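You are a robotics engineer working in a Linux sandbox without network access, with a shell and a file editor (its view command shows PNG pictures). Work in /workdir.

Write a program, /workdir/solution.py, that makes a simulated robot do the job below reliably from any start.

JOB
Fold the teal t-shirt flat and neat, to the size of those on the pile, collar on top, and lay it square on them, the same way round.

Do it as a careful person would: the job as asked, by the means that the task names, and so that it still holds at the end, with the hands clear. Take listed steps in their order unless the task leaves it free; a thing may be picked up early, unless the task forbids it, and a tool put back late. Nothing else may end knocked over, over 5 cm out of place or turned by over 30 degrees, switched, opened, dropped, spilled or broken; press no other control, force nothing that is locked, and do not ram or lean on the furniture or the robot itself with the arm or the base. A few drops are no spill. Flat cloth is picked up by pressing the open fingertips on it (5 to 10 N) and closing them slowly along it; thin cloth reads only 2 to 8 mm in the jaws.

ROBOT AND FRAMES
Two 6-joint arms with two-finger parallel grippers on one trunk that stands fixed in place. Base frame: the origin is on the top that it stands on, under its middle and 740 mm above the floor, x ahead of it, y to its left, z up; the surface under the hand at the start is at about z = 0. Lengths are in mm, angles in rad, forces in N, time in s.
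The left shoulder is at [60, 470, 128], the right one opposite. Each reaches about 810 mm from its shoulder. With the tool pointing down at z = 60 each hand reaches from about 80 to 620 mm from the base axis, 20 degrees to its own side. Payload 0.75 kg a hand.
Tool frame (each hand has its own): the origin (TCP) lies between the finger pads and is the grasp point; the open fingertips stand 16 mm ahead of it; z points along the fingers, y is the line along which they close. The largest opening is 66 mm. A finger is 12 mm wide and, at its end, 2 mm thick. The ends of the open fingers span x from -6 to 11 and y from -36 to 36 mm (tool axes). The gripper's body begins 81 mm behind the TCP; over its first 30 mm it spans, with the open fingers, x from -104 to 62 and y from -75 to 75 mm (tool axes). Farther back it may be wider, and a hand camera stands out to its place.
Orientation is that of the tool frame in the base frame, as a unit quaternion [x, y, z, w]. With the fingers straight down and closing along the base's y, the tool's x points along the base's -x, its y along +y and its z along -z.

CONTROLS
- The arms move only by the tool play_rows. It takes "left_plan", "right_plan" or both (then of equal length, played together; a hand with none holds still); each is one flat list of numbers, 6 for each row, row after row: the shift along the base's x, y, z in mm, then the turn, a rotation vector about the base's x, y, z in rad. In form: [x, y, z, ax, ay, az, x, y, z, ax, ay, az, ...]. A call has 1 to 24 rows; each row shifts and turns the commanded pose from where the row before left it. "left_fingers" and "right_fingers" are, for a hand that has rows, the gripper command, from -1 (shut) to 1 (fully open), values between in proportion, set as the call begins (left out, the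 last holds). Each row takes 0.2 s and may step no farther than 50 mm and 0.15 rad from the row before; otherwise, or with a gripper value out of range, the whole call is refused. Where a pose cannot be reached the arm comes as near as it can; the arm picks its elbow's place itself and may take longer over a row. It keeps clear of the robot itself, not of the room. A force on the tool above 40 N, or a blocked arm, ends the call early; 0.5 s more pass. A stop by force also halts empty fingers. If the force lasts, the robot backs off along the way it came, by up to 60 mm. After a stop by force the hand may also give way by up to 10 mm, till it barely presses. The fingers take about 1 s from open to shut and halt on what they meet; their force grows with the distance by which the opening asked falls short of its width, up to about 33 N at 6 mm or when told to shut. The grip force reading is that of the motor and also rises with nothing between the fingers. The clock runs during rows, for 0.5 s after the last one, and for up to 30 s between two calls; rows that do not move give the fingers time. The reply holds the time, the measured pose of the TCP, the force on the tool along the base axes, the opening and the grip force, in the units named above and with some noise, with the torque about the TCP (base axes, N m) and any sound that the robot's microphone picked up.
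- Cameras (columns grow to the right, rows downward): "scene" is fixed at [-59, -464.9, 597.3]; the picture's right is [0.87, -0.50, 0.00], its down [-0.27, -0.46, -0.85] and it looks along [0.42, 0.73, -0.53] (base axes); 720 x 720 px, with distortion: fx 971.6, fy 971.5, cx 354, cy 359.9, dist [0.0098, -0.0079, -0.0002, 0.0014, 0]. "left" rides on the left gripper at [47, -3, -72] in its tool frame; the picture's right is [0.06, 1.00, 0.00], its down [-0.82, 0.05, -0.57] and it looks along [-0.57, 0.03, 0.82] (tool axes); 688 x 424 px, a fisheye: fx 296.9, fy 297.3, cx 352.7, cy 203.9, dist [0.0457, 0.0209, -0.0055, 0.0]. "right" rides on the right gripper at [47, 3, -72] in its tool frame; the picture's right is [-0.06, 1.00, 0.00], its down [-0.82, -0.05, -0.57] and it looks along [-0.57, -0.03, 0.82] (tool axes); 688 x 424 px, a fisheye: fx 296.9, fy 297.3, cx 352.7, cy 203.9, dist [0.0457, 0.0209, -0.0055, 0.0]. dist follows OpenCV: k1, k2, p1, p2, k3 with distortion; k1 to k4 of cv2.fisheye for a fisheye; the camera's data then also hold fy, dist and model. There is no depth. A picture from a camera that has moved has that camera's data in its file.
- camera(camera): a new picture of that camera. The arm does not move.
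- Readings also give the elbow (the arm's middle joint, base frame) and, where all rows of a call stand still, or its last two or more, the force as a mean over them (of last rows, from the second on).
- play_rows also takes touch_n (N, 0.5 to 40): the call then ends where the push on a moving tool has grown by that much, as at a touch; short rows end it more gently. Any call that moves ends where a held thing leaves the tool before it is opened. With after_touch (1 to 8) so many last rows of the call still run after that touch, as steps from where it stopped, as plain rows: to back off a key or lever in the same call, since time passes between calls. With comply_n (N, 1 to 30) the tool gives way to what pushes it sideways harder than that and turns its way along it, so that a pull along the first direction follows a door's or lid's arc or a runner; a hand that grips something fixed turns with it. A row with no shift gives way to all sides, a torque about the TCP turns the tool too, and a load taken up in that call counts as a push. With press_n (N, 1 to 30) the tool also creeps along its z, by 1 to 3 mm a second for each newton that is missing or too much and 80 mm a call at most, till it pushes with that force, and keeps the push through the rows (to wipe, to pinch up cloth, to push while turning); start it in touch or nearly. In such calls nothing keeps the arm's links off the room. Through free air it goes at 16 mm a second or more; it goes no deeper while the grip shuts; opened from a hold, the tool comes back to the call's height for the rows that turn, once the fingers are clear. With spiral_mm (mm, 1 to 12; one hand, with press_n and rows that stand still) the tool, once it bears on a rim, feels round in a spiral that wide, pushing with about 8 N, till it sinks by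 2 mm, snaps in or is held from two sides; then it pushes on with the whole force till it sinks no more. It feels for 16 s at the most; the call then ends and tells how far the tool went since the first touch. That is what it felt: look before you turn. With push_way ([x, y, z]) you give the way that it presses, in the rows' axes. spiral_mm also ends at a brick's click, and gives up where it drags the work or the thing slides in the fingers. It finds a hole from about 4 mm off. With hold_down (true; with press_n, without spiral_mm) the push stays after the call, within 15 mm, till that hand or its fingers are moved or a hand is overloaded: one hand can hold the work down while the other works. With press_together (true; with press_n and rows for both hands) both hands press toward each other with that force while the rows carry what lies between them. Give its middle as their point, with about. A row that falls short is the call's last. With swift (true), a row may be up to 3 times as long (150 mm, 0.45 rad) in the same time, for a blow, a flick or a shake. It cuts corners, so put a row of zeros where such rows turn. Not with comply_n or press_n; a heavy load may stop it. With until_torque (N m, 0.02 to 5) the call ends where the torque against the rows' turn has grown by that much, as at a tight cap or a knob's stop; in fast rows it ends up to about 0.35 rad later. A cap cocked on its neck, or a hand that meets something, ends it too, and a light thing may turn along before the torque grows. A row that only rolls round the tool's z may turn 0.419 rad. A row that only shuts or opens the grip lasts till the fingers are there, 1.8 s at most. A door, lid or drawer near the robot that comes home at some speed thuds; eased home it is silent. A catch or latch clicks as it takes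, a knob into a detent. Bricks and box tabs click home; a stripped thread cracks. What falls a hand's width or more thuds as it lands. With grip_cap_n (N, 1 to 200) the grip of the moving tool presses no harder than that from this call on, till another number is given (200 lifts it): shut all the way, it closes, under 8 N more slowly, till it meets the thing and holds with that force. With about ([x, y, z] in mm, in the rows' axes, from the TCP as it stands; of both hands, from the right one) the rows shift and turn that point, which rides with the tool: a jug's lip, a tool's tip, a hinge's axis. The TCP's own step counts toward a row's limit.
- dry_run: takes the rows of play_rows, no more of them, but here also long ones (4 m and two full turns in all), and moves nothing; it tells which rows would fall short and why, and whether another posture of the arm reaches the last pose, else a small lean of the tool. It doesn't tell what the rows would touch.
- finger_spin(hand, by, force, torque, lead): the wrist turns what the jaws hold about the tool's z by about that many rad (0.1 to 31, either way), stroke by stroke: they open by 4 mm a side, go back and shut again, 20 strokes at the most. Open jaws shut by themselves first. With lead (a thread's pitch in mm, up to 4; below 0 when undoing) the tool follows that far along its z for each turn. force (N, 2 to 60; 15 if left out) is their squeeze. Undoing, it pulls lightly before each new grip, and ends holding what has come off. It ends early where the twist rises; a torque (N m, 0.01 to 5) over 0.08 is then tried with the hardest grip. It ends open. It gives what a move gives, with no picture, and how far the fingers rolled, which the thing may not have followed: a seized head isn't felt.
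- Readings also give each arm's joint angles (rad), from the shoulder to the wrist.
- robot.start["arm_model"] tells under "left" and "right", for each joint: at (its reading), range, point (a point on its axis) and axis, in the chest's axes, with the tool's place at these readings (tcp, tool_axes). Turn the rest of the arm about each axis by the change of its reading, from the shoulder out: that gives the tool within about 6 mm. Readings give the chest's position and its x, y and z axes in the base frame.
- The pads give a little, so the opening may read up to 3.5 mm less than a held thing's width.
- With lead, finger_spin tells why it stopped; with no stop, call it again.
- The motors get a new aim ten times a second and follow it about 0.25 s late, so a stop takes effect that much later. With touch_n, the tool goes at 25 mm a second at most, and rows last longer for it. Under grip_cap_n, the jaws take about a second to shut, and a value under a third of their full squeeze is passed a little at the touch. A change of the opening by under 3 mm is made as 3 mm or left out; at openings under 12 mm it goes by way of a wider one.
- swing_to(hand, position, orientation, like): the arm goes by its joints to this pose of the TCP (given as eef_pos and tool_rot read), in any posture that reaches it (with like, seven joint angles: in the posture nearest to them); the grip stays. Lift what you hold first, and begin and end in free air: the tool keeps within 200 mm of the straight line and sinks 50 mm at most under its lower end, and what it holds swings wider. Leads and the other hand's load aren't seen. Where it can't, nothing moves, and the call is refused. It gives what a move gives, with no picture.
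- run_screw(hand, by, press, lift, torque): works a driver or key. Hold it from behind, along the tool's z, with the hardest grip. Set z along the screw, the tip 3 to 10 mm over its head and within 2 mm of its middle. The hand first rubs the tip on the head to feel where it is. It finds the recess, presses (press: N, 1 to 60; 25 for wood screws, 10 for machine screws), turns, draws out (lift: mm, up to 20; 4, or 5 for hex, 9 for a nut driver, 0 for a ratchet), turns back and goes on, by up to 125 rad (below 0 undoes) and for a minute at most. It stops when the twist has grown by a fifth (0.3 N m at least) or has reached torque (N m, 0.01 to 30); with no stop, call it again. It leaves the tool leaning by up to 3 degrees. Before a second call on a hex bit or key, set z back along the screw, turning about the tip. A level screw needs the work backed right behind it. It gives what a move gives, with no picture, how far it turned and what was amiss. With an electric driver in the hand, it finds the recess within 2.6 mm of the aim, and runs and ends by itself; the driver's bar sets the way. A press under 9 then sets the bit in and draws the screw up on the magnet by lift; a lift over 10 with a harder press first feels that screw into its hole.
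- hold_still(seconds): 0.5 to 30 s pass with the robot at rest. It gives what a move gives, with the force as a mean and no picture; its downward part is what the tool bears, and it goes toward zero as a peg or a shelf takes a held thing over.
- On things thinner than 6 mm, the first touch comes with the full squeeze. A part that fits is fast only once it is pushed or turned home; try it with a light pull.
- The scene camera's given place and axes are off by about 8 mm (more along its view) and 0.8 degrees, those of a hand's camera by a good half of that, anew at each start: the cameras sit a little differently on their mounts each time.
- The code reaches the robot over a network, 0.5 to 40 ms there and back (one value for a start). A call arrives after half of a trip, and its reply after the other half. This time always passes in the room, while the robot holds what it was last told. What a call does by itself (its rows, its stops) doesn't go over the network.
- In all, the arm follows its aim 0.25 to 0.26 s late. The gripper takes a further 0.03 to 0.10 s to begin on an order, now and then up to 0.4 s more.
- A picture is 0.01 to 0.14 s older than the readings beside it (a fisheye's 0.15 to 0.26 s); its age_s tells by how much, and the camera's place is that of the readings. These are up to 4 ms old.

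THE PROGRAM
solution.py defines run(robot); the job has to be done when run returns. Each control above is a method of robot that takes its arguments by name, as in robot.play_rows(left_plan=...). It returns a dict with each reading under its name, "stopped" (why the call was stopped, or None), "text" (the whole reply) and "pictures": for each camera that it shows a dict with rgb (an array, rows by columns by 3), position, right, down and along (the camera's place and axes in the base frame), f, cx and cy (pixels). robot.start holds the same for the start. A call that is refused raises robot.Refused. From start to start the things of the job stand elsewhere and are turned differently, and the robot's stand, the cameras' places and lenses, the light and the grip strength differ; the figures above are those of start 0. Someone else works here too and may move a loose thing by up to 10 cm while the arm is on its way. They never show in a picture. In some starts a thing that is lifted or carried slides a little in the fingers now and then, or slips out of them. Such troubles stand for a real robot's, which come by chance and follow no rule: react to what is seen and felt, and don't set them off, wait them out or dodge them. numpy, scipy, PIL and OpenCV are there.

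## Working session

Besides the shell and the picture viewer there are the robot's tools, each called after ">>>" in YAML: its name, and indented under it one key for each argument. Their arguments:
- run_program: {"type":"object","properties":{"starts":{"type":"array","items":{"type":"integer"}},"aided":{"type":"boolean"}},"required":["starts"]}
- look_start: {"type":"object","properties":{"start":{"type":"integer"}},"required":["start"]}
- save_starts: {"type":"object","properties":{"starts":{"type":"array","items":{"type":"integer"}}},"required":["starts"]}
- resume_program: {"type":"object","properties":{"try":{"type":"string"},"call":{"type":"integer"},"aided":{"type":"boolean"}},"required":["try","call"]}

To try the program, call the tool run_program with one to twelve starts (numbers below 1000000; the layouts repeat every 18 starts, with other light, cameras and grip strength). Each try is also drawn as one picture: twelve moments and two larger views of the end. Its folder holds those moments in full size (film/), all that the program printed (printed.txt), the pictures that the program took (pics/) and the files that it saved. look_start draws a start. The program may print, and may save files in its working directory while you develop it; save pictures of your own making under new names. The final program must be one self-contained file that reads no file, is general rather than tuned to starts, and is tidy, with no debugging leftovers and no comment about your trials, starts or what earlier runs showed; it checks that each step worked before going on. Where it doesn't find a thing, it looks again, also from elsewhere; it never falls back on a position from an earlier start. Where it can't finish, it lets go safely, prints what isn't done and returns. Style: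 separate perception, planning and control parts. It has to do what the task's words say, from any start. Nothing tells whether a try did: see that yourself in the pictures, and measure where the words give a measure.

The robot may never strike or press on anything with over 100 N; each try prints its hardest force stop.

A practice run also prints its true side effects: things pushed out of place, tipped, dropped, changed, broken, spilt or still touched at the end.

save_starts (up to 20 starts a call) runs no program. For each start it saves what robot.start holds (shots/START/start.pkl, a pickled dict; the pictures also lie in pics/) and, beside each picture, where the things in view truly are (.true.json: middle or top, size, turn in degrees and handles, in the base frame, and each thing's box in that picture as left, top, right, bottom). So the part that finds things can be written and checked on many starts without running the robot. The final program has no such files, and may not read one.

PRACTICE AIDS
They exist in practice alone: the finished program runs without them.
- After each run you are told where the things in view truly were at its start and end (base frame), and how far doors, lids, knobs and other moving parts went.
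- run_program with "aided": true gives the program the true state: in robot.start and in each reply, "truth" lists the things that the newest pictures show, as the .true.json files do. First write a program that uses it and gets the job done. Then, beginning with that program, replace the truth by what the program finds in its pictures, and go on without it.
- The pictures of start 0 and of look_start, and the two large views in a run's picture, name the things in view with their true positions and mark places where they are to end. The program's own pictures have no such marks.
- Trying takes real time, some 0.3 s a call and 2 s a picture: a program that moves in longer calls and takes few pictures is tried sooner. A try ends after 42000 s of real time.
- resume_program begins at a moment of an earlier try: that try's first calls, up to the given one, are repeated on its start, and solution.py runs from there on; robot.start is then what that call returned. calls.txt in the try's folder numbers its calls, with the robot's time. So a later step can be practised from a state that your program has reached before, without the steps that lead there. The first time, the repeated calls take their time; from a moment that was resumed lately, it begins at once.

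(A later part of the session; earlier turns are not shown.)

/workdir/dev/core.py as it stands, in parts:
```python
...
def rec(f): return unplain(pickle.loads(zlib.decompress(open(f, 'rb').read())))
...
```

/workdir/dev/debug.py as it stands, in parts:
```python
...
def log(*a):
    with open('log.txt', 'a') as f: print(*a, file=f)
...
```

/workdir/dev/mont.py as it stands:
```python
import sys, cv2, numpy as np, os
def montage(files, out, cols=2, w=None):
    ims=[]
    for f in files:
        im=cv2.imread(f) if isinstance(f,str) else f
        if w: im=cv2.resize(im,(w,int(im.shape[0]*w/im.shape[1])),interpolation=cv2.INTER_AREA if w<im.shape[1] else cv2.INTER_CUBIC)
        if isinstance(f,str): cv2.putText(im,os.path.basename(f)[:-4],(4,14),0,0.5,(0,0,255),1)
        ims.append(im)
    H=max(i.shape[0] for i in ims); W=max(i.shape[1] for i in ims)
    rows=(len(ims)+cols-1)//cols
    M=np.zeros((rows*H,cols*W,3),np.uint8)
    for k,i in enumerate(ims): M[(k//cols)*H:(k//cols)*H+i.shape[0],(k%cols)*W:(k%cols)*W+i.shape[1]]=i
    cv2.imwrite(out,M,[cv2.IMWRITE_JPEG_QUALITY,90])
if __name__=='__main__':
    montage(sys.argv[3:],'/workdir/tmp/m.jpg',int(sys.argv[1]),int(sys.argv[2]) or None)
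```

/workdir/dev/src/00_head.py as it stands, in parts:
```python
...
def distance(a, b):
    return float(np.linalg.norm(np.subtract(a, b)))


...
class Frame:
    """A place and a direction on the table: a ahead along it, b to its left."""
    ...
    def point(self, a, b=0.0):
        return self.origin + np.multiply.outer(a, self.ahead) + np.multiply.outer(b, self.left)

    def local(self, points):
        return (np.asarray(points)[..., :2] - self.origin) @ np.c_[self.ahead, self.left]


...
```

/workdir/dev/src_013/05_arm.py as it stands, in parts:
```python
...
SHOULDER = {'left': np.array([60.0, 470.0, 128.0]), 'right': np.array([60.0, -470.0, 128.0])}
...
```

View /workdir/tmp/m1.jpg

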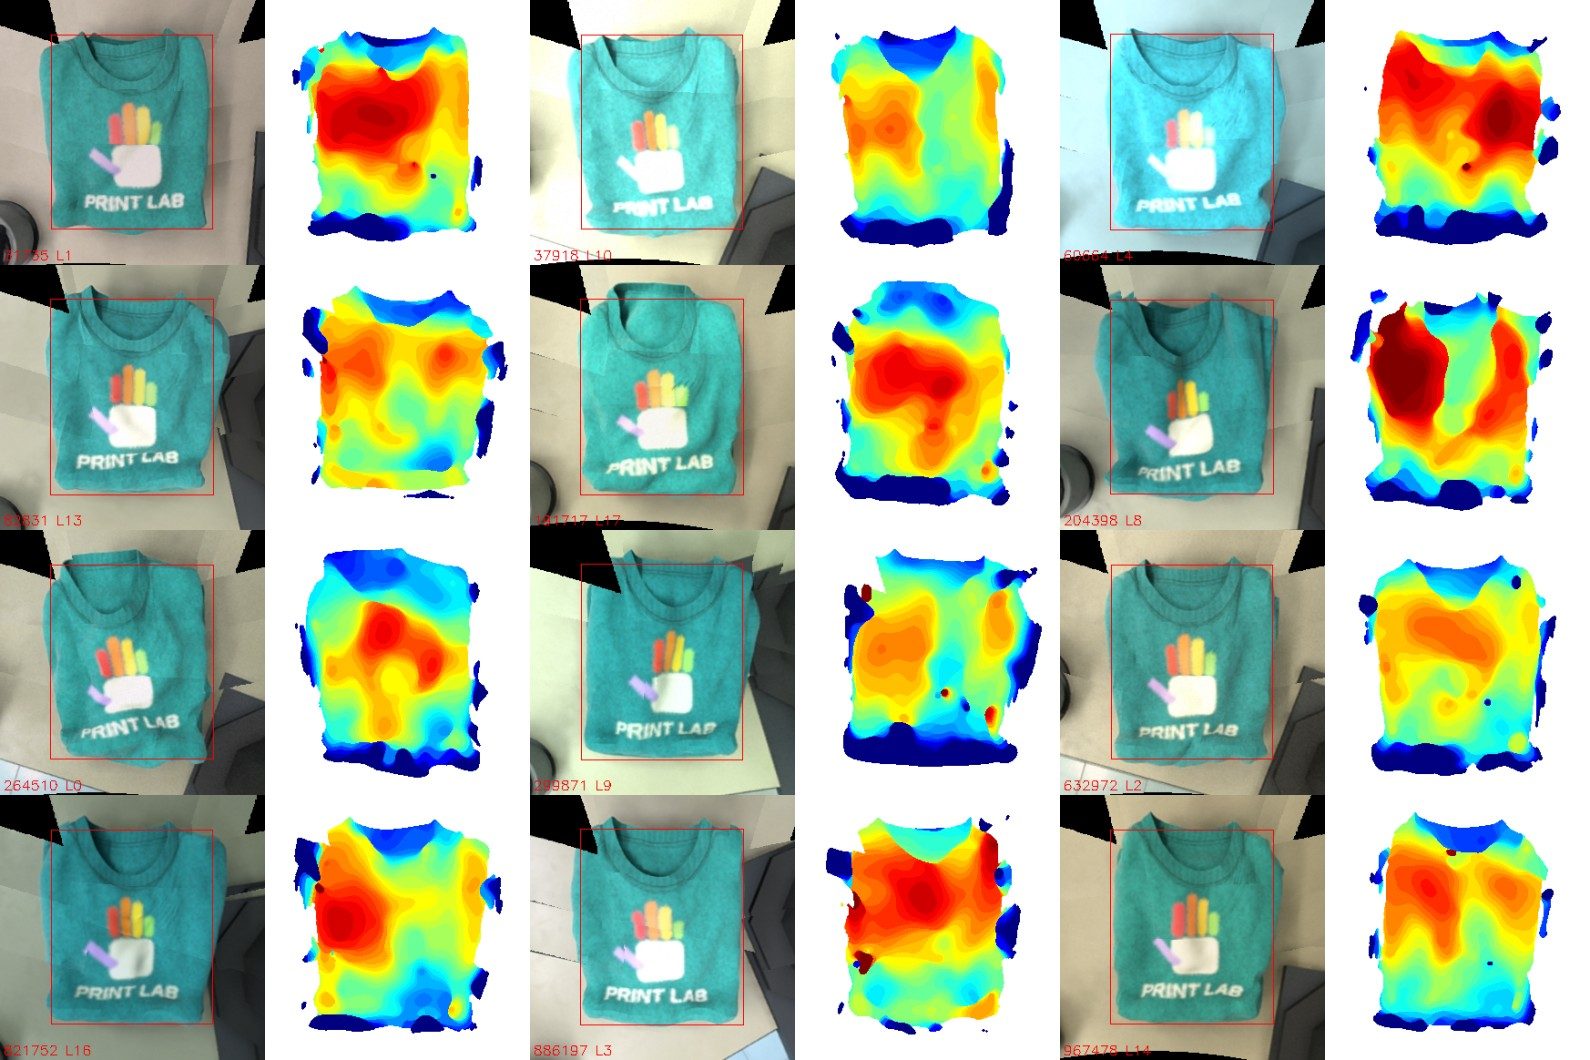

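View /workdir/tmp/m2.jpg

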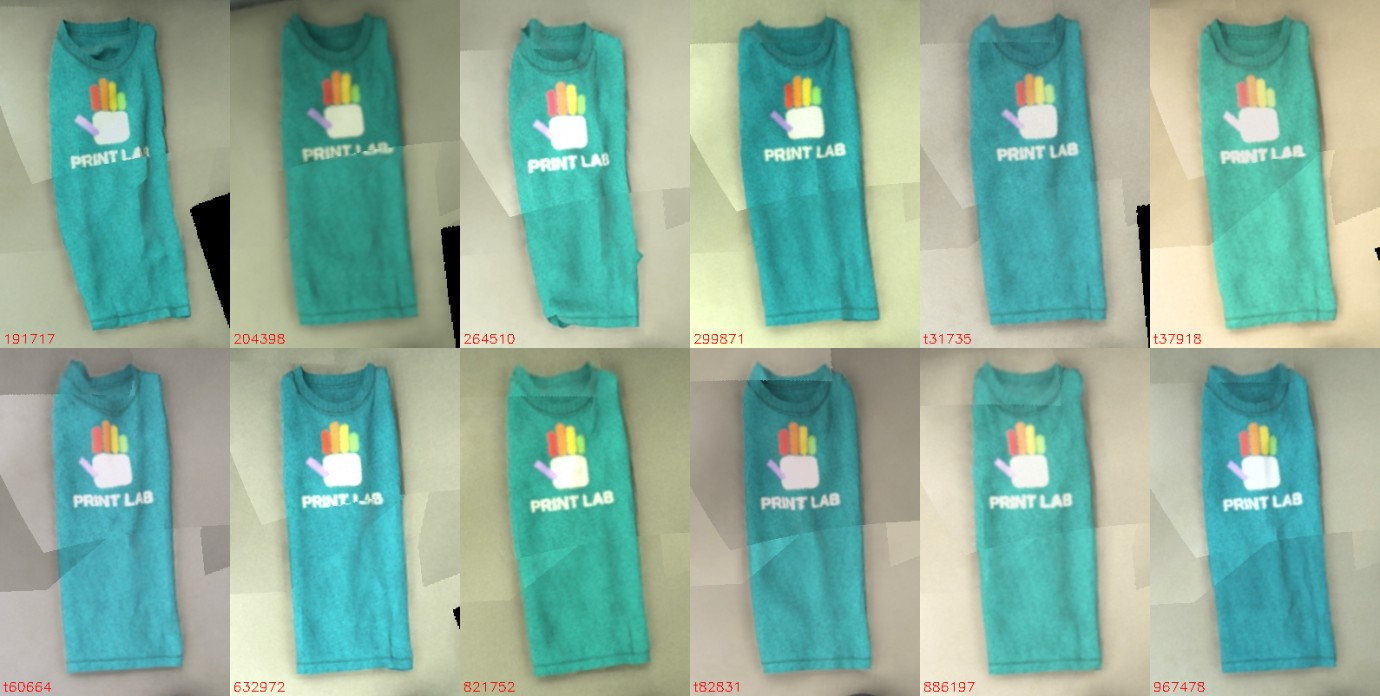

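View /workdir/tmp/m.jpg

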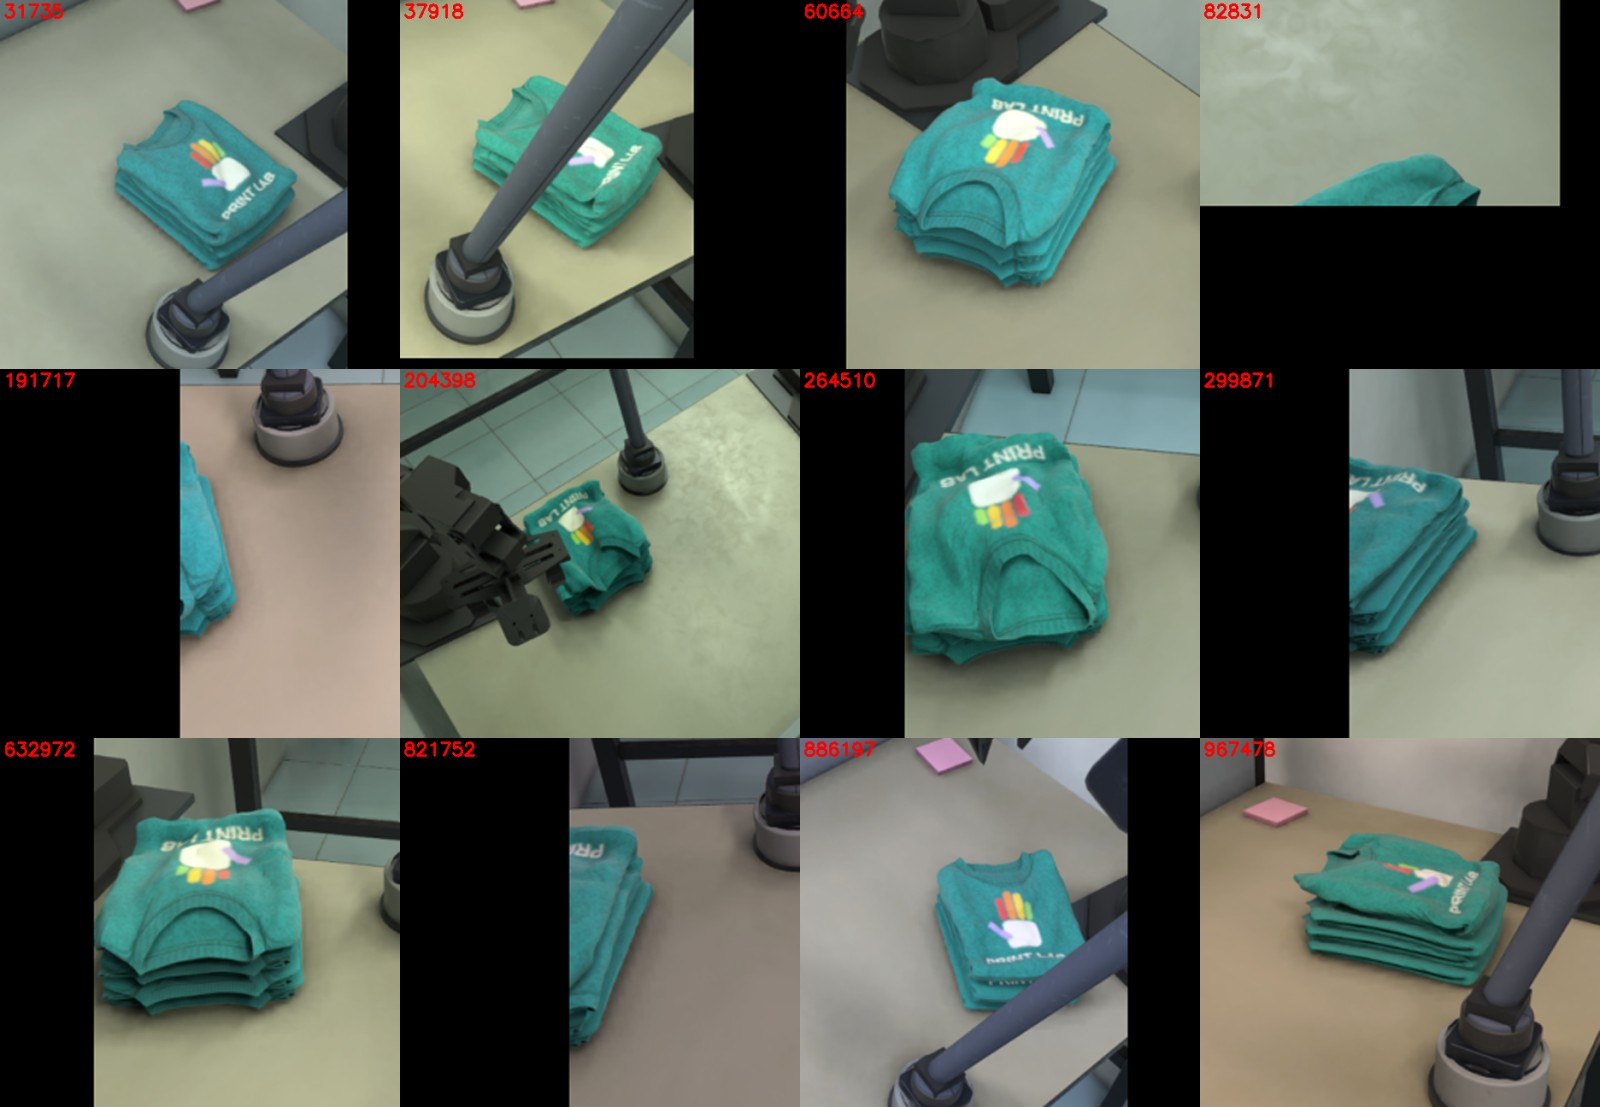

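```bash
cd /workdir/runs && for s in 264510 191717; do grep -E '^(J|K) (plan|pressed|shut|at)' 015_start$s/log.txt | cut -c1-230; echo; done; ls 015_start264510; cat 015_start264510/printed.txt
```

```text
J plan t=136.5 w=968 fold cost 711 end [array([514.,  46.,  15.]), array([117.,  12.,  15.])]
J pressed t=154.3 w=1007 | l [474 -43  -1] e=[ 1.9 -3.1  0.4] yaw=-188 tilt=[33 -6] g=41.6 F=[ 1 -1  5] | r [99 15 -1] e=[-1.1  1.5  0.9] yaw=-8 tilt=[-15   2] g=50.2 F=[ 1  0 12]
J shut t=160.8 w=1127 | l [474 -43  -1] e=[ 5.4 -3.   0. ] yaw=-188 tilt=[34 -6] g=3.2 F=[-1  1  9] | r [99 15 -1] e=[-2.   1.4  0.7] yaw=-8 tilt=[-15   2] g=3.2 F=[-1 -7  8]
J at t=162.0 w=1147 | l [480 -46  24] e=[ 0.3 -2.4 12.3] yaw=-188 tilt=[33 -5] g=3.2 F=[-7 10 -1] | r [97 16 25] e=[ 0.3 -0.6 -3.6] yaw=-8 tilt=[-15   0] g=2.9 F=[ 1  1 -4]
J at t=165.5 w=1195 | l [518  24 360] e=[-2.3  1.8 -4.5] yaw=-175 tilt=[ 40 -40] g=3.2 F=[-1  1  0] | r [117 -12 360] e=[1.3 0.4 2.8] yaw=6 tilt=[ 0 25] g=2.9 F=[ 1 10  5]
J at t=166.9 w=1212 | l [517  32 324] e=[-0.7 -4.7 -5.9] yaw=-175 tilt=[ 32 -40] g=3.2 F=[-8  5 -5] | r [117  -4 324] e=[ 2.4  0.2 -2. ] yaw=5 tilt=[ 0 17] g=2.9 F=[ 0 -7 -4]
J at t=169.8 w=1247 | l [503 195 171] e=[ 1.6 -3.6 -0.9] yaw=-175 tilt=[0 0] g=3.2 F=[-8  4 -4] | r [102 160 171] e=[ 1.3  0.7 -1.3] yaw=5 tilt=[ 0 32] g=2.9 F=[0 2 2]
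J at t=172.7 w=1280 | l [514  68  39] e=[-0.9  2.9 -1.2] yaw=-175 tilt=[21  6] g=3.2 F=[-2  2  2] | r [113  33  39] e=[-2.8  0.2 -5.7] yaw=6 tilt=[-3 29] g=2.9 F=[ 2  8 -3]
J at t=174.0 w=1298 | l [516  46  15] e=[-0.6 -0.9 -2.9] yaw=-175 tilt=[14 -1] g=3.2 F=[-10   8   0] | r [115  11  15] e=[-0.   0.1 -1.3] yaw=5 tilt=[-3 30] g=2.9 F=[ 0  7 -3]
K plan t=200.3 w=1380 stack cost 317 end [array([  52., -212.,   71.]), array([  87., -304.,   71.])]
K pressed t=212.5 w=1473 | l [319 146  -2] e=[ 4.  -4.6  7.8] yaw=-84 tilt=[  5 -43] g=65.6 F=[ 0  2 12] | r [316  47  -2] e=[-0.   0.1  2. ] yaw=-85 tilt=[0 4] g=65.9 F=[4 7 7]
K shut t=216.0 w=1607 | l [319 146  -2] e=[ 3.1 -5.4  7.7] yaw=-85 tilt=[  5 -43] g=7.0 F=[ 0 -1 10] | r [316  47  -2] e=[-0.5  4.   1.5] yaw=-84 tilt=[1 5] g=4.5 F=[-2  0 10]
K pressed t=221.6 w=1783 | l [319 146  -2] e=[ 3.1 -5.4  7.7] yaw=-85 tilt=[  5 -43] g=7.0 F=[ 0 -1  9] | r [316  47  -2] e=[-3.7  3.7  2.2] yaw=-84 tilt=[0 3] g=65.9 F=[4 8 8]
K shut t=225.1 w=1895 | l [319 146  -2] e=[ 3.1 -5.5  7.7] yaw=-85 tilt=[  5 -43] g=7.0 F=[1 0 8] | r [316  47  -2] e=[-5.4  8.   2.2] yaw=-84 tilt=[0 4] g=4.2 F=[ 2  5 11]
K pressed t=230.8 w=2049 | l [319 146  -2] e=[ 3.1 -5.5  7.7] yaw=-85 tilt=[  5 -43] g=6.7 F=[ 0 -1  9] | r [316  47  -2] e=[-3.   3.1  2.2] yaw=-85 tilt=[0 3] g=65.9 F=[ 5  7 10]
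K shut t=234.4 w=2136 | l [319 146  -2] e=[ 3.1 -5.5  7.7] yaw=-85 tilt=[  5 -43] g=6.7 F=[ 0  0 10] | r [316  47  -2] e=[-5.   7.1  2.4] yaw=-84 tilt=[0 4] g=4.8 F=[ 0  3 12]
K at t=235.5 w=2159 | l [322 141  31] e=[-0.3  2.9 -4. ] yaw=-84 tilt=[  4 -41] g=6.4 F=[-1  0 -4] | r [311  54  25] e=[ 5.   1.7 14.3] yaw=-85 tilt=[0 3] g=4.5 F=[ -6 -11  -1]
K at t=238.8 w=2197 | l [406 151 261] e=[-0.9 -2.2  2.8] yaw=-85 tilt=[  3 -44] g=6.4 F=[-2  1 -3] | r [414  57 255] e=[ 1.3 -1.1 -6.7] yaw=-84 tilt=[38 19] g=4.2 F=[ 6 11  3]
K at t=242.2 w=2230 | l [ 259 -135  292] e=[ 1.7  2.7 -0.2] yaw=-70 tilt=[ 17 -40] g=6.4 F=[-3 10 -5] | r [ 292 -223  286] e=[0.3 2.4 3.4] yaw=-70 tilt=[-1  5] g=4.2 F=[4 5 2]
K at t=243.6 w=2245 | l [ 251 -138  265] e=[ 1.2 -2.4 -5.1] yaw=-69 tilt=[ 16 -40] g=6.4 F=[  4 -13   4] | r [ 285 -226  259] e=[ 0.3 -3.3 -1.7] yaw=-69 tilt=[-2  3] g=4.2 F=[5 4 2]
K at t=245.1 w=2262 | l [ 209 -154  225] e=[-0.3 -0.3 -0.3] yaw=-69 tilt=[ 16 -41] g=6.4 F=[  3 -12   3] | r [ 243 -242  219] e=[-0.5 -1.3  0.1] yaw=-69 tilt=[-2  4] g=4.2 F=[5 4 3]
K at t=247.9 w=2313 | l [  83 -203  102] e=[-0.4  0.6  3.3] yaw=-68 tilt=[  0 -51] g=6.4 F=[ 0 -1  3] | r [ 117 -291   96] e=[1.6 1.  0.6] yaw=-69 tilt=[-24  -3] g=4.2 F=[0 0 4]
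K at t=249.4 w=2348 | l [  53 -214   74] e=[ 2.1 -0.2 -0.5] yaw=-69 tilt=[ -8 -49] g=6.4 F=[-1  9  1] | r [  87 -302   68] e=[ 1.1  2.3 -0.4] yaw=-69 tilt=[-26 -12] g=4.2 F=[0 0 3]

J plan t=132.8 w=869 fold cost 644 end [array([519.,  47.,   9.]), array([112.,  11.,   9.])]
J pressed t=150.2 w=905 | l [492   0  -7] e=[ 3.2 -0.1  0.5] yaw=-190 tilt=[21 -4] g=42.0 F=[ 3 -5 10] | r [108  69  -7] e=[-1.7  1.9  3.4] yaw=-10 tilt=[0 1] g=50.4 F=[ 0  2 14]
J shut t=156.8 w=1015 | l [492   0  -7] e=[5.8 2.2 0.3] yaw=-190 tilt=[22 -4] g=4.2 F=[ 2 -2  8] | r [108  69  -7] e=[-1.6  2.3  3.4] yaw=-10 tilt=[0 1] g=3.0 F=[ 0 -3  8]
J at t=157.9 w=1032 | l [498   2  19] e=[ 0.5 -1.5 11.6] yaw=-190 tilt=[21 -3] g=4.0 F=[-9 12 -2] | r [107  71  22] e=[ 0.6 -0.7  0.2] yaw=-10 tilt=[ 0 -1] g=2.7 F=[ 0 -3 -3]
J at t=161.9 w=1093 | l [522  24 353] e=[-3.4 -0.8 -4.2] yaw=-175 tilt=[ 40 -40] g=3.8 F=[-1  0  3] | r [113 -12 356] e=[ 3.   1.5 -1.9] yaw=5 tilt=[ 0 25] g=2.7 F=[3 8 5]
J at t=163.0 w=1109 | l [522  32 317] e=[-0.4 -4.7 -1.1] yaw=-175 tilt=[ 32 -40] g=4.0 F=[ 1 -2  2] | r [112  -4 320] e=[ 2.1 -1.3 -3.3] yaw=5 tilt=[ 0 16] g=2.7 F=[ 0 -7 -6]
J at t=165.9 w=1144 | l [507 195 164] e=[ 2.8  0.9 -2.7] yaw=-175 tilt=[0 0] g=3.8 F=[-9  5 -3] | r [ 98 159 167] e=[ 3.  -0.3 -1.7] yaw=5 tilt=[ 0 32] g=2.7 F=[ 0 -3  0]
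J at t=168.7 w=1184 | l [518  69  32] e=[-1.7  1.4 -3.2] yaw=-176 tilt=[21  6] g=3.8 F=[-2  2  2] | r [109  33  35] e=[-4.3  1.2 -9.1] yaw=5 tilt=[-3 29] g=2.7 F=[ 3  8 -2]
J at t=170.0 w=1208 | l [520  47   8] e=[ 0.2  1.3 -1.4] yaw=-174 tilt=[30  6] g=3.8 F=[-2  0  2] | r [111  11  11] e=[-0.2  2.   4.4] yaw=5 tilt=[-2 23] g=2.7 F=[ 1  2 -1]
K plan t=195.0 w=1255 stack cost 184 end [array([ 105., -136.,   68.]), array([ 137., -228.,   68.])]
K pressed t=207.1 w=1326 | l [322 141  -7] e=[ 3.2 -4.2  8.3] yaw=-82 tilt=[  6 -43] g=65.5 F=[-4  1 12] | r [324  53  -7] e=[2.  1.7 3.1] yaw=-83 tilt=[0 7] g=65.9 F=[-1 -1 11]
K shut t=210.7 w=1448 | l [322 141  -7] e=[ 1.9 -4.4  8.4] yaw=-83 tilt=[  6 -43] g=6.1 F=[-1  0  9] | r [324  53  -7] e=[0.5 4.  2.6] yaw=-83 tilt=[0 7] g=4.0 F=[ 2  2 12]
K pressed t=216.5 w=1614 | l [322 141  -7] e=[ 2.3 -4.7  8.3] yaw=-83 tilt=[  6 -43] g=5.3 F=[ 0  0 10] | r [324  53  -7] e=[-1.2  4.9  2.8] yaw=-83 tilt=[-1  6] g=65.9 F=[4 7 9]
K shut t=219.8 w=1734 | l [322 141  -7] e=[ 2.3 -4.7  8.3] yaw=-83 tilt=[  6 -43] g=5.3 F=[ 0  0 10] | r [324  53  -7] e=[1.8 6.3 2.7] yaw=-83 tilt=[0 7] g=4.6 F=[ 0 -1 12]
K pressed t=225.7 w=1890 | l [322 141  -7] e=[ 2.3 -4.7  8.3] yaw=-83 tilt=[  6 -43] g=5.3 F=[ 0  1 10] | r [324  53  -7] e=[-1.4  5.2  2.7] yaw=-83 tilt=[-1  7] g=65.9 F=[ 3  5 11]
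K shut t=229.6 w=2003 | l [322 141  -7] e=[ 2.3 -4.7  8.3] yaw=-83 tilt=[  6 -43] g=5.3 F=[-1  1  9] | r [324  53  -7] e=[-0.4  7.2  2.6] yaw=-83 tilt=[0 7] g=4.6 F=[-1 -2 12]
K at t=230.8 w=2036 | l [324 136  26] e=[-0.9  3.8 -5.8] yaw=-82 tilt=[  5 -41] g=5.3 F=[-1  0 -4] | r [323  60  20] e=[ 2.3  3.  13.1] yaw=-83 tilt=[-1  6] g=4.6 F=[ -5 -10  -1]
K at t=234.1 w=2111 | l [412 151 256] e=[-2.7 -1.7  2.4] yaw=-83 tilt=[  5 -44] g=5.3 F=[ 0  0 -4] | r [422  69 250] e=[ -3.2  -0.4 -11.1] yaw=-82 tilt=[38 19] g=4.6 F=[ 2  5 -2]
K at t=236.9 w=2151 | l [316 -71 290] e=[ 4.5  3.3 -0.8] yaw=-71 tilt=[ 16 -41] g=5.3 F=[-4  9 -6] | r [ 343 -149  284] e=[3.6 0.6 5.3] yaw=-72 tilt=[0 5] g=4.4 F=[6 7 4]
K at t=238.3 w=2167 | l [309 -74 263] e=[ 1.1 -1.6 -2.7] yaw=-71 tilt=[ 14 -41] g=5.3 F=[ 5 -8  2] | r [ 336 -152  257] e=[ 2.3 -3.  -1.2] yaw=-71 tilt=[-2  4] g=4.4 F=[6 6 4]
K at t=239.9 w=2190 | l [266 -88 223] e=[-1.3 -1.4 -4.5] yaw=-71 tilt=[ 14 -41] g=5.3 F=[  5 -10   1] | r [ 293 -166  217] e=[-0.6 -1.1  1.8] yaw=-71 tilt=[-1  4] g=4.4 F=[4 5 3]
K at t=242.7 w=2233 | l [ 138 -132   99] e=[ 1.2 -0.1  4. ] yaw=-71 tilt=[ 16 -43] g=5.3 F=[ 0 -1  4] | r [ 165 -211   93] e=[0.  2.1 1.1] yaw=-71 tilt=[-1  4] g=4.4 F=[4 4 1]
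K at t=244.3 w=2260 | l [ 107 -143   71] e=[ 0.9  2.6 -2.1] yaw=-71 tilt=[  7 -41] g=5.3 F=[0 7 1] | r [ 134 -221   65] e=[-0.1 -0.1  1.6] yaw=-71 tilt=[-1  4] g=4.4 F=[2 4 0]

001__first.pkl
002__pile.pkl
003_A_survey.pkl
004_A_aim.pkl
005_A_aim.pkl
006_B_survey.pkl
007_B_aim.pkl
008_B_aim.pkl
009_J_survey.pkl
010_J_aim.pkl
011_J_aim.pkl
012_K_pile.pkl
013_K_survey.pkl
014_K_aim.pkl
015_K_aim.pkl
015_K_scene242.2.jpg
015_Z_scene253.0.jpg
016_Z_pile.pkl
calls.txt
film
film.png
log.txt
moves.pkl
pics
printed.txt
solution.py
Not done: the shirt is on the pile, but was not seen to be neat.
92 ABJK
```

```bash
cd /workdir/dev && python3 t27.py 014; cp ../tmp/m.jpg ../tmp/m1.jpg; diff <(sed -n '/^STACK/,/^def plan_drag/p' src/35_handlings.py) <(sed -n '/^STACK/,/^def plan_/p;/^def plan_stacking/,/^def plan_u/p' src_013/35_handlings.py)
```

```text
309294 L0 h[20 35 42] sd 7.6 print [3 4] 4 err 11 thick 35 neck [92, 14] hem [[86, 44], [81, -61]] sl [[-8, 61], [23, 19]]
337807 L1 h[22 34 44] sd 7.7 print [ 5 -3] 1 err 10 thick 37 neck [100, 6] hem [[87, 42], [56, -29]] sl [[18, 38], [33, -46]]
361303 L7 h[25 38 46] sd 6.7 print [ 3 -3] 0 err 8 thick 36 neck [86, -2] hem [[78, 4], [59, -36]] sl [[29, 50], [30, 2]]
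639808 L16 h[20 32 46] sd 8.0 print [ 4 -9] 1 err 11 thick 38 neck [99, 6] hem [[74, 39], [61, -41]] sl [[4, 37], [13, -56]]
744519 L3 h[20 36 47] sd 9.0 print [ 3 -3] 4 err 15 thick 41 neck [89, 12] hem [[104, 62], [37, -68]] sl [[0, 59], [14, -36]]
787191 L15 h[17 33 48] sd 10.3 print [ 7 -8] -2 err 12 thick 41 neck [102, 4] hem [[94, 38], [78, -58]] sl [[31, 49], [39, 14]]
846801 L9 h[14 29 38] sd 7.4 print [5 3] 0 err 9 thick 35 neck [101, 5] hem [[98, 49], [73, -38]] sl [[33, 42], [44, 0]]
885191 L5 h[23 35 52] sd 9.0 print [3 8] 5 err 19 thick 44 neck [97, 24] hem [[95, 46], [80, -73]] sl [[3, 55], [30, -38]]
1c1
< STACK = dict(lift=[(35, 90), (85, 175), (100, 260)], apart=94, open=66, fold=9, pleat=26, stretch=3, lean=dict(left=44, right=4))
---
> STACK = dict(lift=[(35, 90), (85, 175), (100, 260)], apart=74, open=66, fold=9, pleat=26, press=9, stretch=2, lean=dict(left=44, right=4))
4a5
> def plan_stacking(room, shirt, chest):
18,22c19,21
<         skew = 0.12 * max(distance(pile.frame.point(start, hold.half), SHOULDER['left'][:2]) - 690, 0)
<         landing = Frame(pile.frame.point(0, skew), pile.frame.angle)  # a left arm at full stretch swings the cloth to the right
<         legs = [(lift, 22), (hold.along(landing, [(start + 8, hang + 42)]), 25),
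<                 (hold.along(landing, [(start, hang + 15)]), 12),
<                 (hold.along(landing, [(start - 45, hang - 25)]), 18),
---
>         legs = [(lift, 22), (hold.along(pile.frame, [(start + 8, hang + 42)]), 25),
>                 (hold.along(pile.frame, [(start, hang + 15)]), 12),
>                 (hold.along(pile.frame, [(start - 45, hang - 25)]), 18),
28c27
< def plan_drag(room, shirt):
---
> def plan_unstacking(room, chest):
```

View /workdir/tmp/m1.jpg

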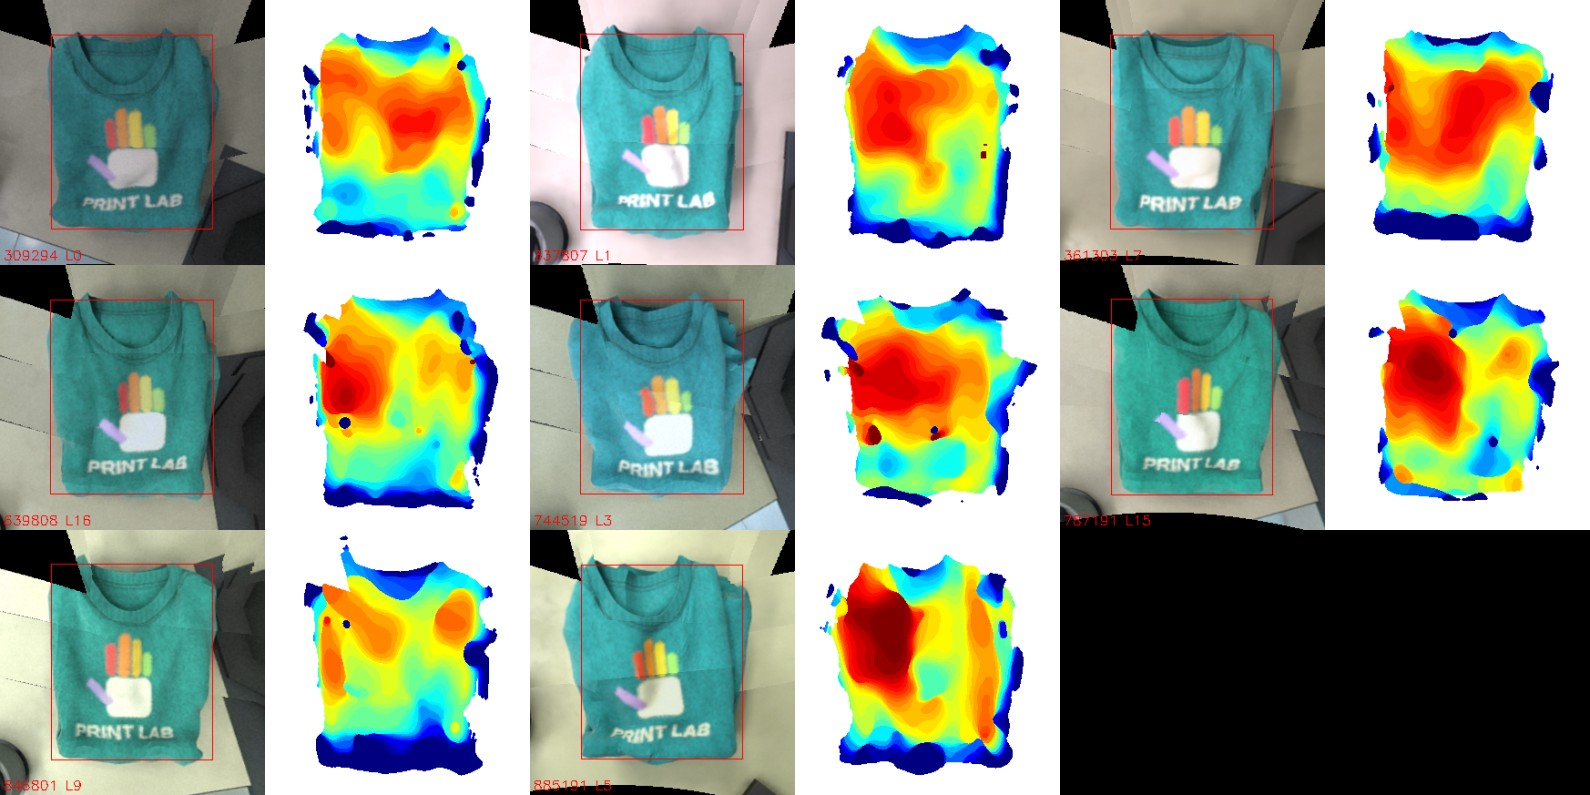

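```bash
cd /workdir/dev && python3 - <<'EOF'
exec(open('core.py').read())
d=rec(sorted(glob.glob('/workdir/runs/014_start309294/*Z_pile.pkl'))[0])
for t in d['truth']: print(t)
print(d['room'].pile.frame, d['room'].pile.length, d['room'].pile.width)
EOF
ls /workdir/runs/015_start264510/film /workdir/runs/015_start264510/pics | head -40; tail -3 /workdir/runs/015_start264510/calls.txt | cut -c1-300
```

```text
{'name': 'teal t-shirt', 'centre': [126.0, -230.0, 71.0], 'corners': [[73.0, -334.0, 69.0], [255.0, -254.0, 79.0], [190.0, -114.0, 79.0], [18.0, -181.0, 66.0]], 'top_z': 94.0, 'own_corners': [[207.0, -156.0, 69.0], [242.0, -256.0, 65.0], [114.0, -176.0, 80.0], [158.0, -203.0, 65.0]], 'lies_open': 0.25, 'neck': [224.0, -182.0, 63.0]}
{'name': 'folded teal t-shirt', 'centre': [133.0, -229.0, 45.0], 'corners': [[52.0, -337.0, 41.0], [250.0, -285.0, 54.0], [182.0, -112.0, 56.0], [2.0, -206.0, 41.0]], 'top_z': 59.0}
{'name': 'folded teal t-shirt', 'centre': [142.0, -227.0, 26.0], 'corners': [[62.0, -337.0, 25.0], [259.0, -281.0, 34.0], [191.0, -108.0, 36.0], [10.0, -206.0, 22.0]], 'top_z': 39.0}
{'name': 'folded teal t-shirt', 'centre': [134.0, -223.0, 8.0], 'corners': [[51.0, -328.0, 10.0], [247.0, -282.0, 16.0], [187.0, -108.0, 17.0], [6.0, -196.0, 9.0]], 'top_z': 19.0}
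Frame(origin=array([ 144. , -229.3]), angle=np.float64(22.0)) 212.0313716033914 177.47014899692863
/workdir/runs/015_start264510/film:
00_0s.png
01_22s.png
02_36s.png
03_60s.png
04_80s.png
05_107s.png
06_119s.png
07_147s.png
08_184s.png
09_220s.png
10_242s.png
11_267s.png

/workdir/runs/015_start264510/pics:
000_left.json
000_left.png
000_right.json
000_right.png
000_scene.json
000_scene.png
002_left.json
002_left.png
003_right.json
003_right.png
006_left.json
006_left.png
007_right.json
007_right.png
009_left.json
009_left.png
010_right.json
010_right.png
013_left.json
013_left.png
014_right.json
014_right.png
017_right.json
017_right.png
019_right.json
128 263.8 s play_rows
129 263.8 s camera
130 267.0 s play_rows
```

View /workdir/runs/015_start264510/film.png

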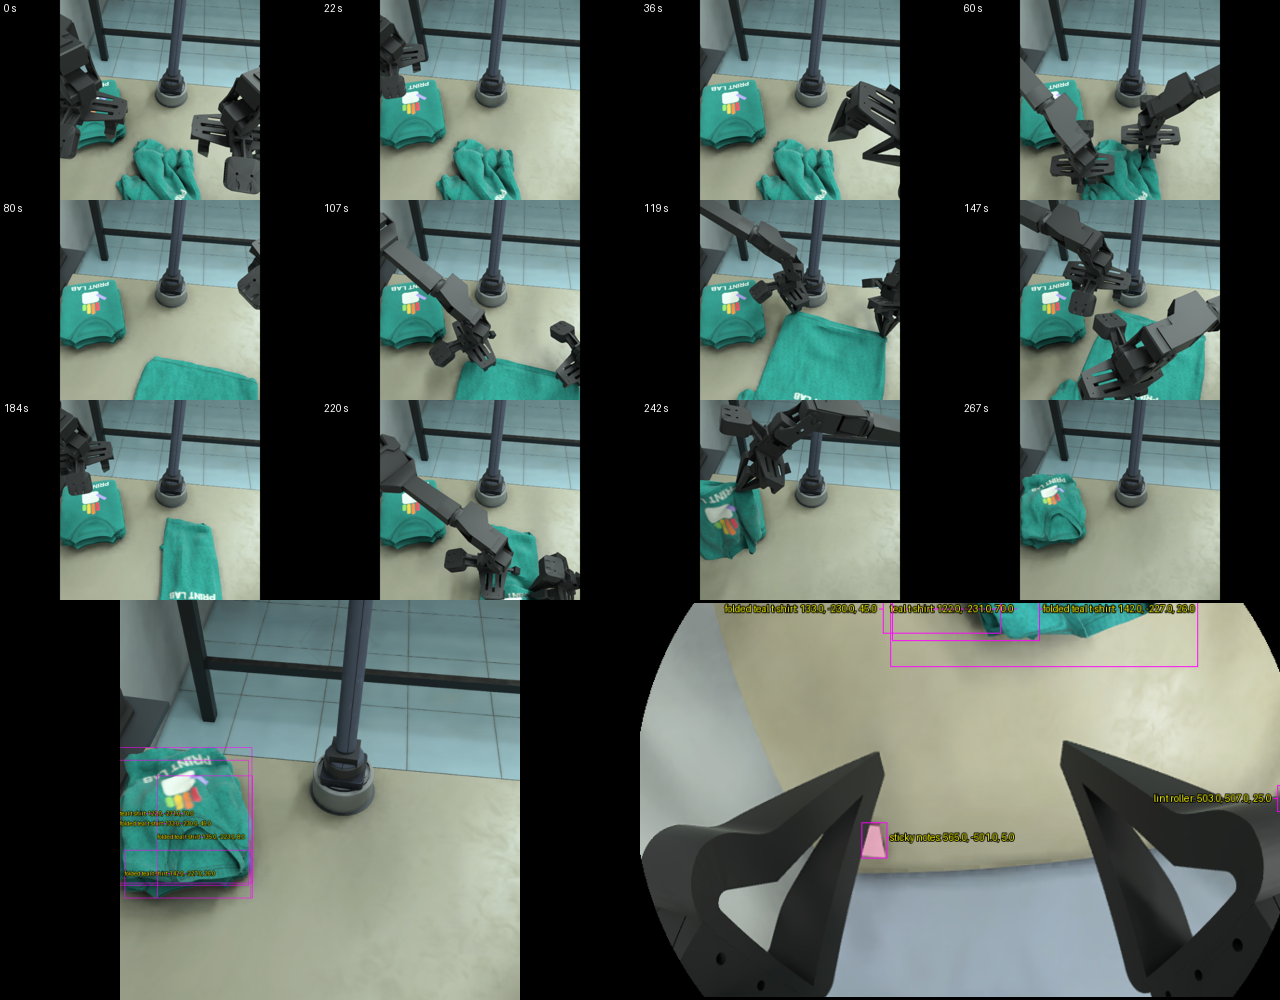

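```bash
cd /workdir/dev && cat > truth015.txt <<'EOF'
264510 122 -231 237 -146 133 -230
31735 145 -172 251 -163 154 -180
632972 106 -210 210 -166 116 -207
886197 150 -250 251 -295 150 -256
60664 173 -224 271 -180 180 -223
204398 124 -175 224 -150 132 -185
299871 82 -237 187 -281 81 -235
37918 125 -214 225 -157 139 -215
82831 133 -245 239 -268 132 -244
967478 183 -225 294 -200 184 -223
821752 150 -256 262 -268 152 -261
191717 184 -155 310 -99 191 -159
EOF
python3 - <<'EOF'
exec(open('core.py').read())
ims=[]
for l in open('truth015.txt'):
    s,*v=l.split(); v=np.array(v,float).reshape(3,2)
    D=f'/workdir/runs/015_start{s}'; d=rec(glob.glob(D+'/*Z_pile.pkl')[0]); p=d['room'].pile; f=Frame(v[2],p.frame.angle)
    L=[x for x in open(D+'/log.txt') if x.startswith('K at')]; g=[x.split('g=')[1].split()[0] for x in L[2].split('|')[1:]]
    e=[x.split('e=')[1].split(']')[0] for x in L[3].split('|')[1:]]
    print(s,int(s)%18,'ang',round(p.frame.angle),'pile seen',f.local(p.frame.origin).round(),'mid',f.local(v[0]).round(),'neck',f.local(v[1]).round(),g,'reach',round(distance(p.frame.point(131,48),SHOULDER['left'][:2])))
    im=cv2.imread(glob.glob(D+'/*K_scene*')[0]); cv2.putText(im,s,(5,30),0,1,(0,0,255),2); ims.append(im)
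montage(ims,'/workdir/tmp/m.jpg',4,440)
EOF
```

```text
264510 0 ang 21 pile seen [12. -4.] mid [-11.   3.] neck [127.  41.] ['6.4', '4.2'] reach 637
31735 1 ang 5 pile seen [7. 0.] mid [-8.  9.] neck [98.  8.] ['7.4', '6.5'] reach 632
632972 2 ang 21 pile seen [ 1. -1.] mid [-10.   1.] neck [102.   5.] ['6.4', '6.7'] reach 608
886197 3 ang -23 pile seen [8. 3.] mid [-2.  6.] neck [108.   4.] ['6.6', '6.4'] reach 772
60664 4 ang 17 pile seen [ 5. -0.] mid [-7.  1.] neck [100.  15.] ['7.2', '6.5'] reach 652
204398 8 ang 8 pile seen [-1.  3.] mid [-7. 11.] neck [96. 22.] ['6.2', '5.9'] reach 618
299871 9 ang -17 pile seen [ 3. -0.] mid [ 2. -2.] neck [115. -13.] ['6.3', '5.3'] reach 717
37918 10 ang 24 pile seen [ 3. -1.] mid [-12.   7.] neck [102.  18.] ['7.0', '6.1'] reach 615
82831 13 ang -13 pile seen [7. 2.] mid [ 1. -1.] neck [110.   1.] ['6.2', '6.2'] reach 729
967478 14 ang 10 pile seen [4. 2.] mid [-1. -2.] neck [112.   4.] ['6.5', '5.5'] reach 668
821752 16 ang -9 pile seen [5. 1.] mid [-3.  5.] neck [110.  10.] ['5.3', '6.2'] reach 741
191717 17 ang 19 pile seen [7. 1.] mid [-5.  6.] neck [132.  18.] ['5.3', '4.4'] reach 591
```

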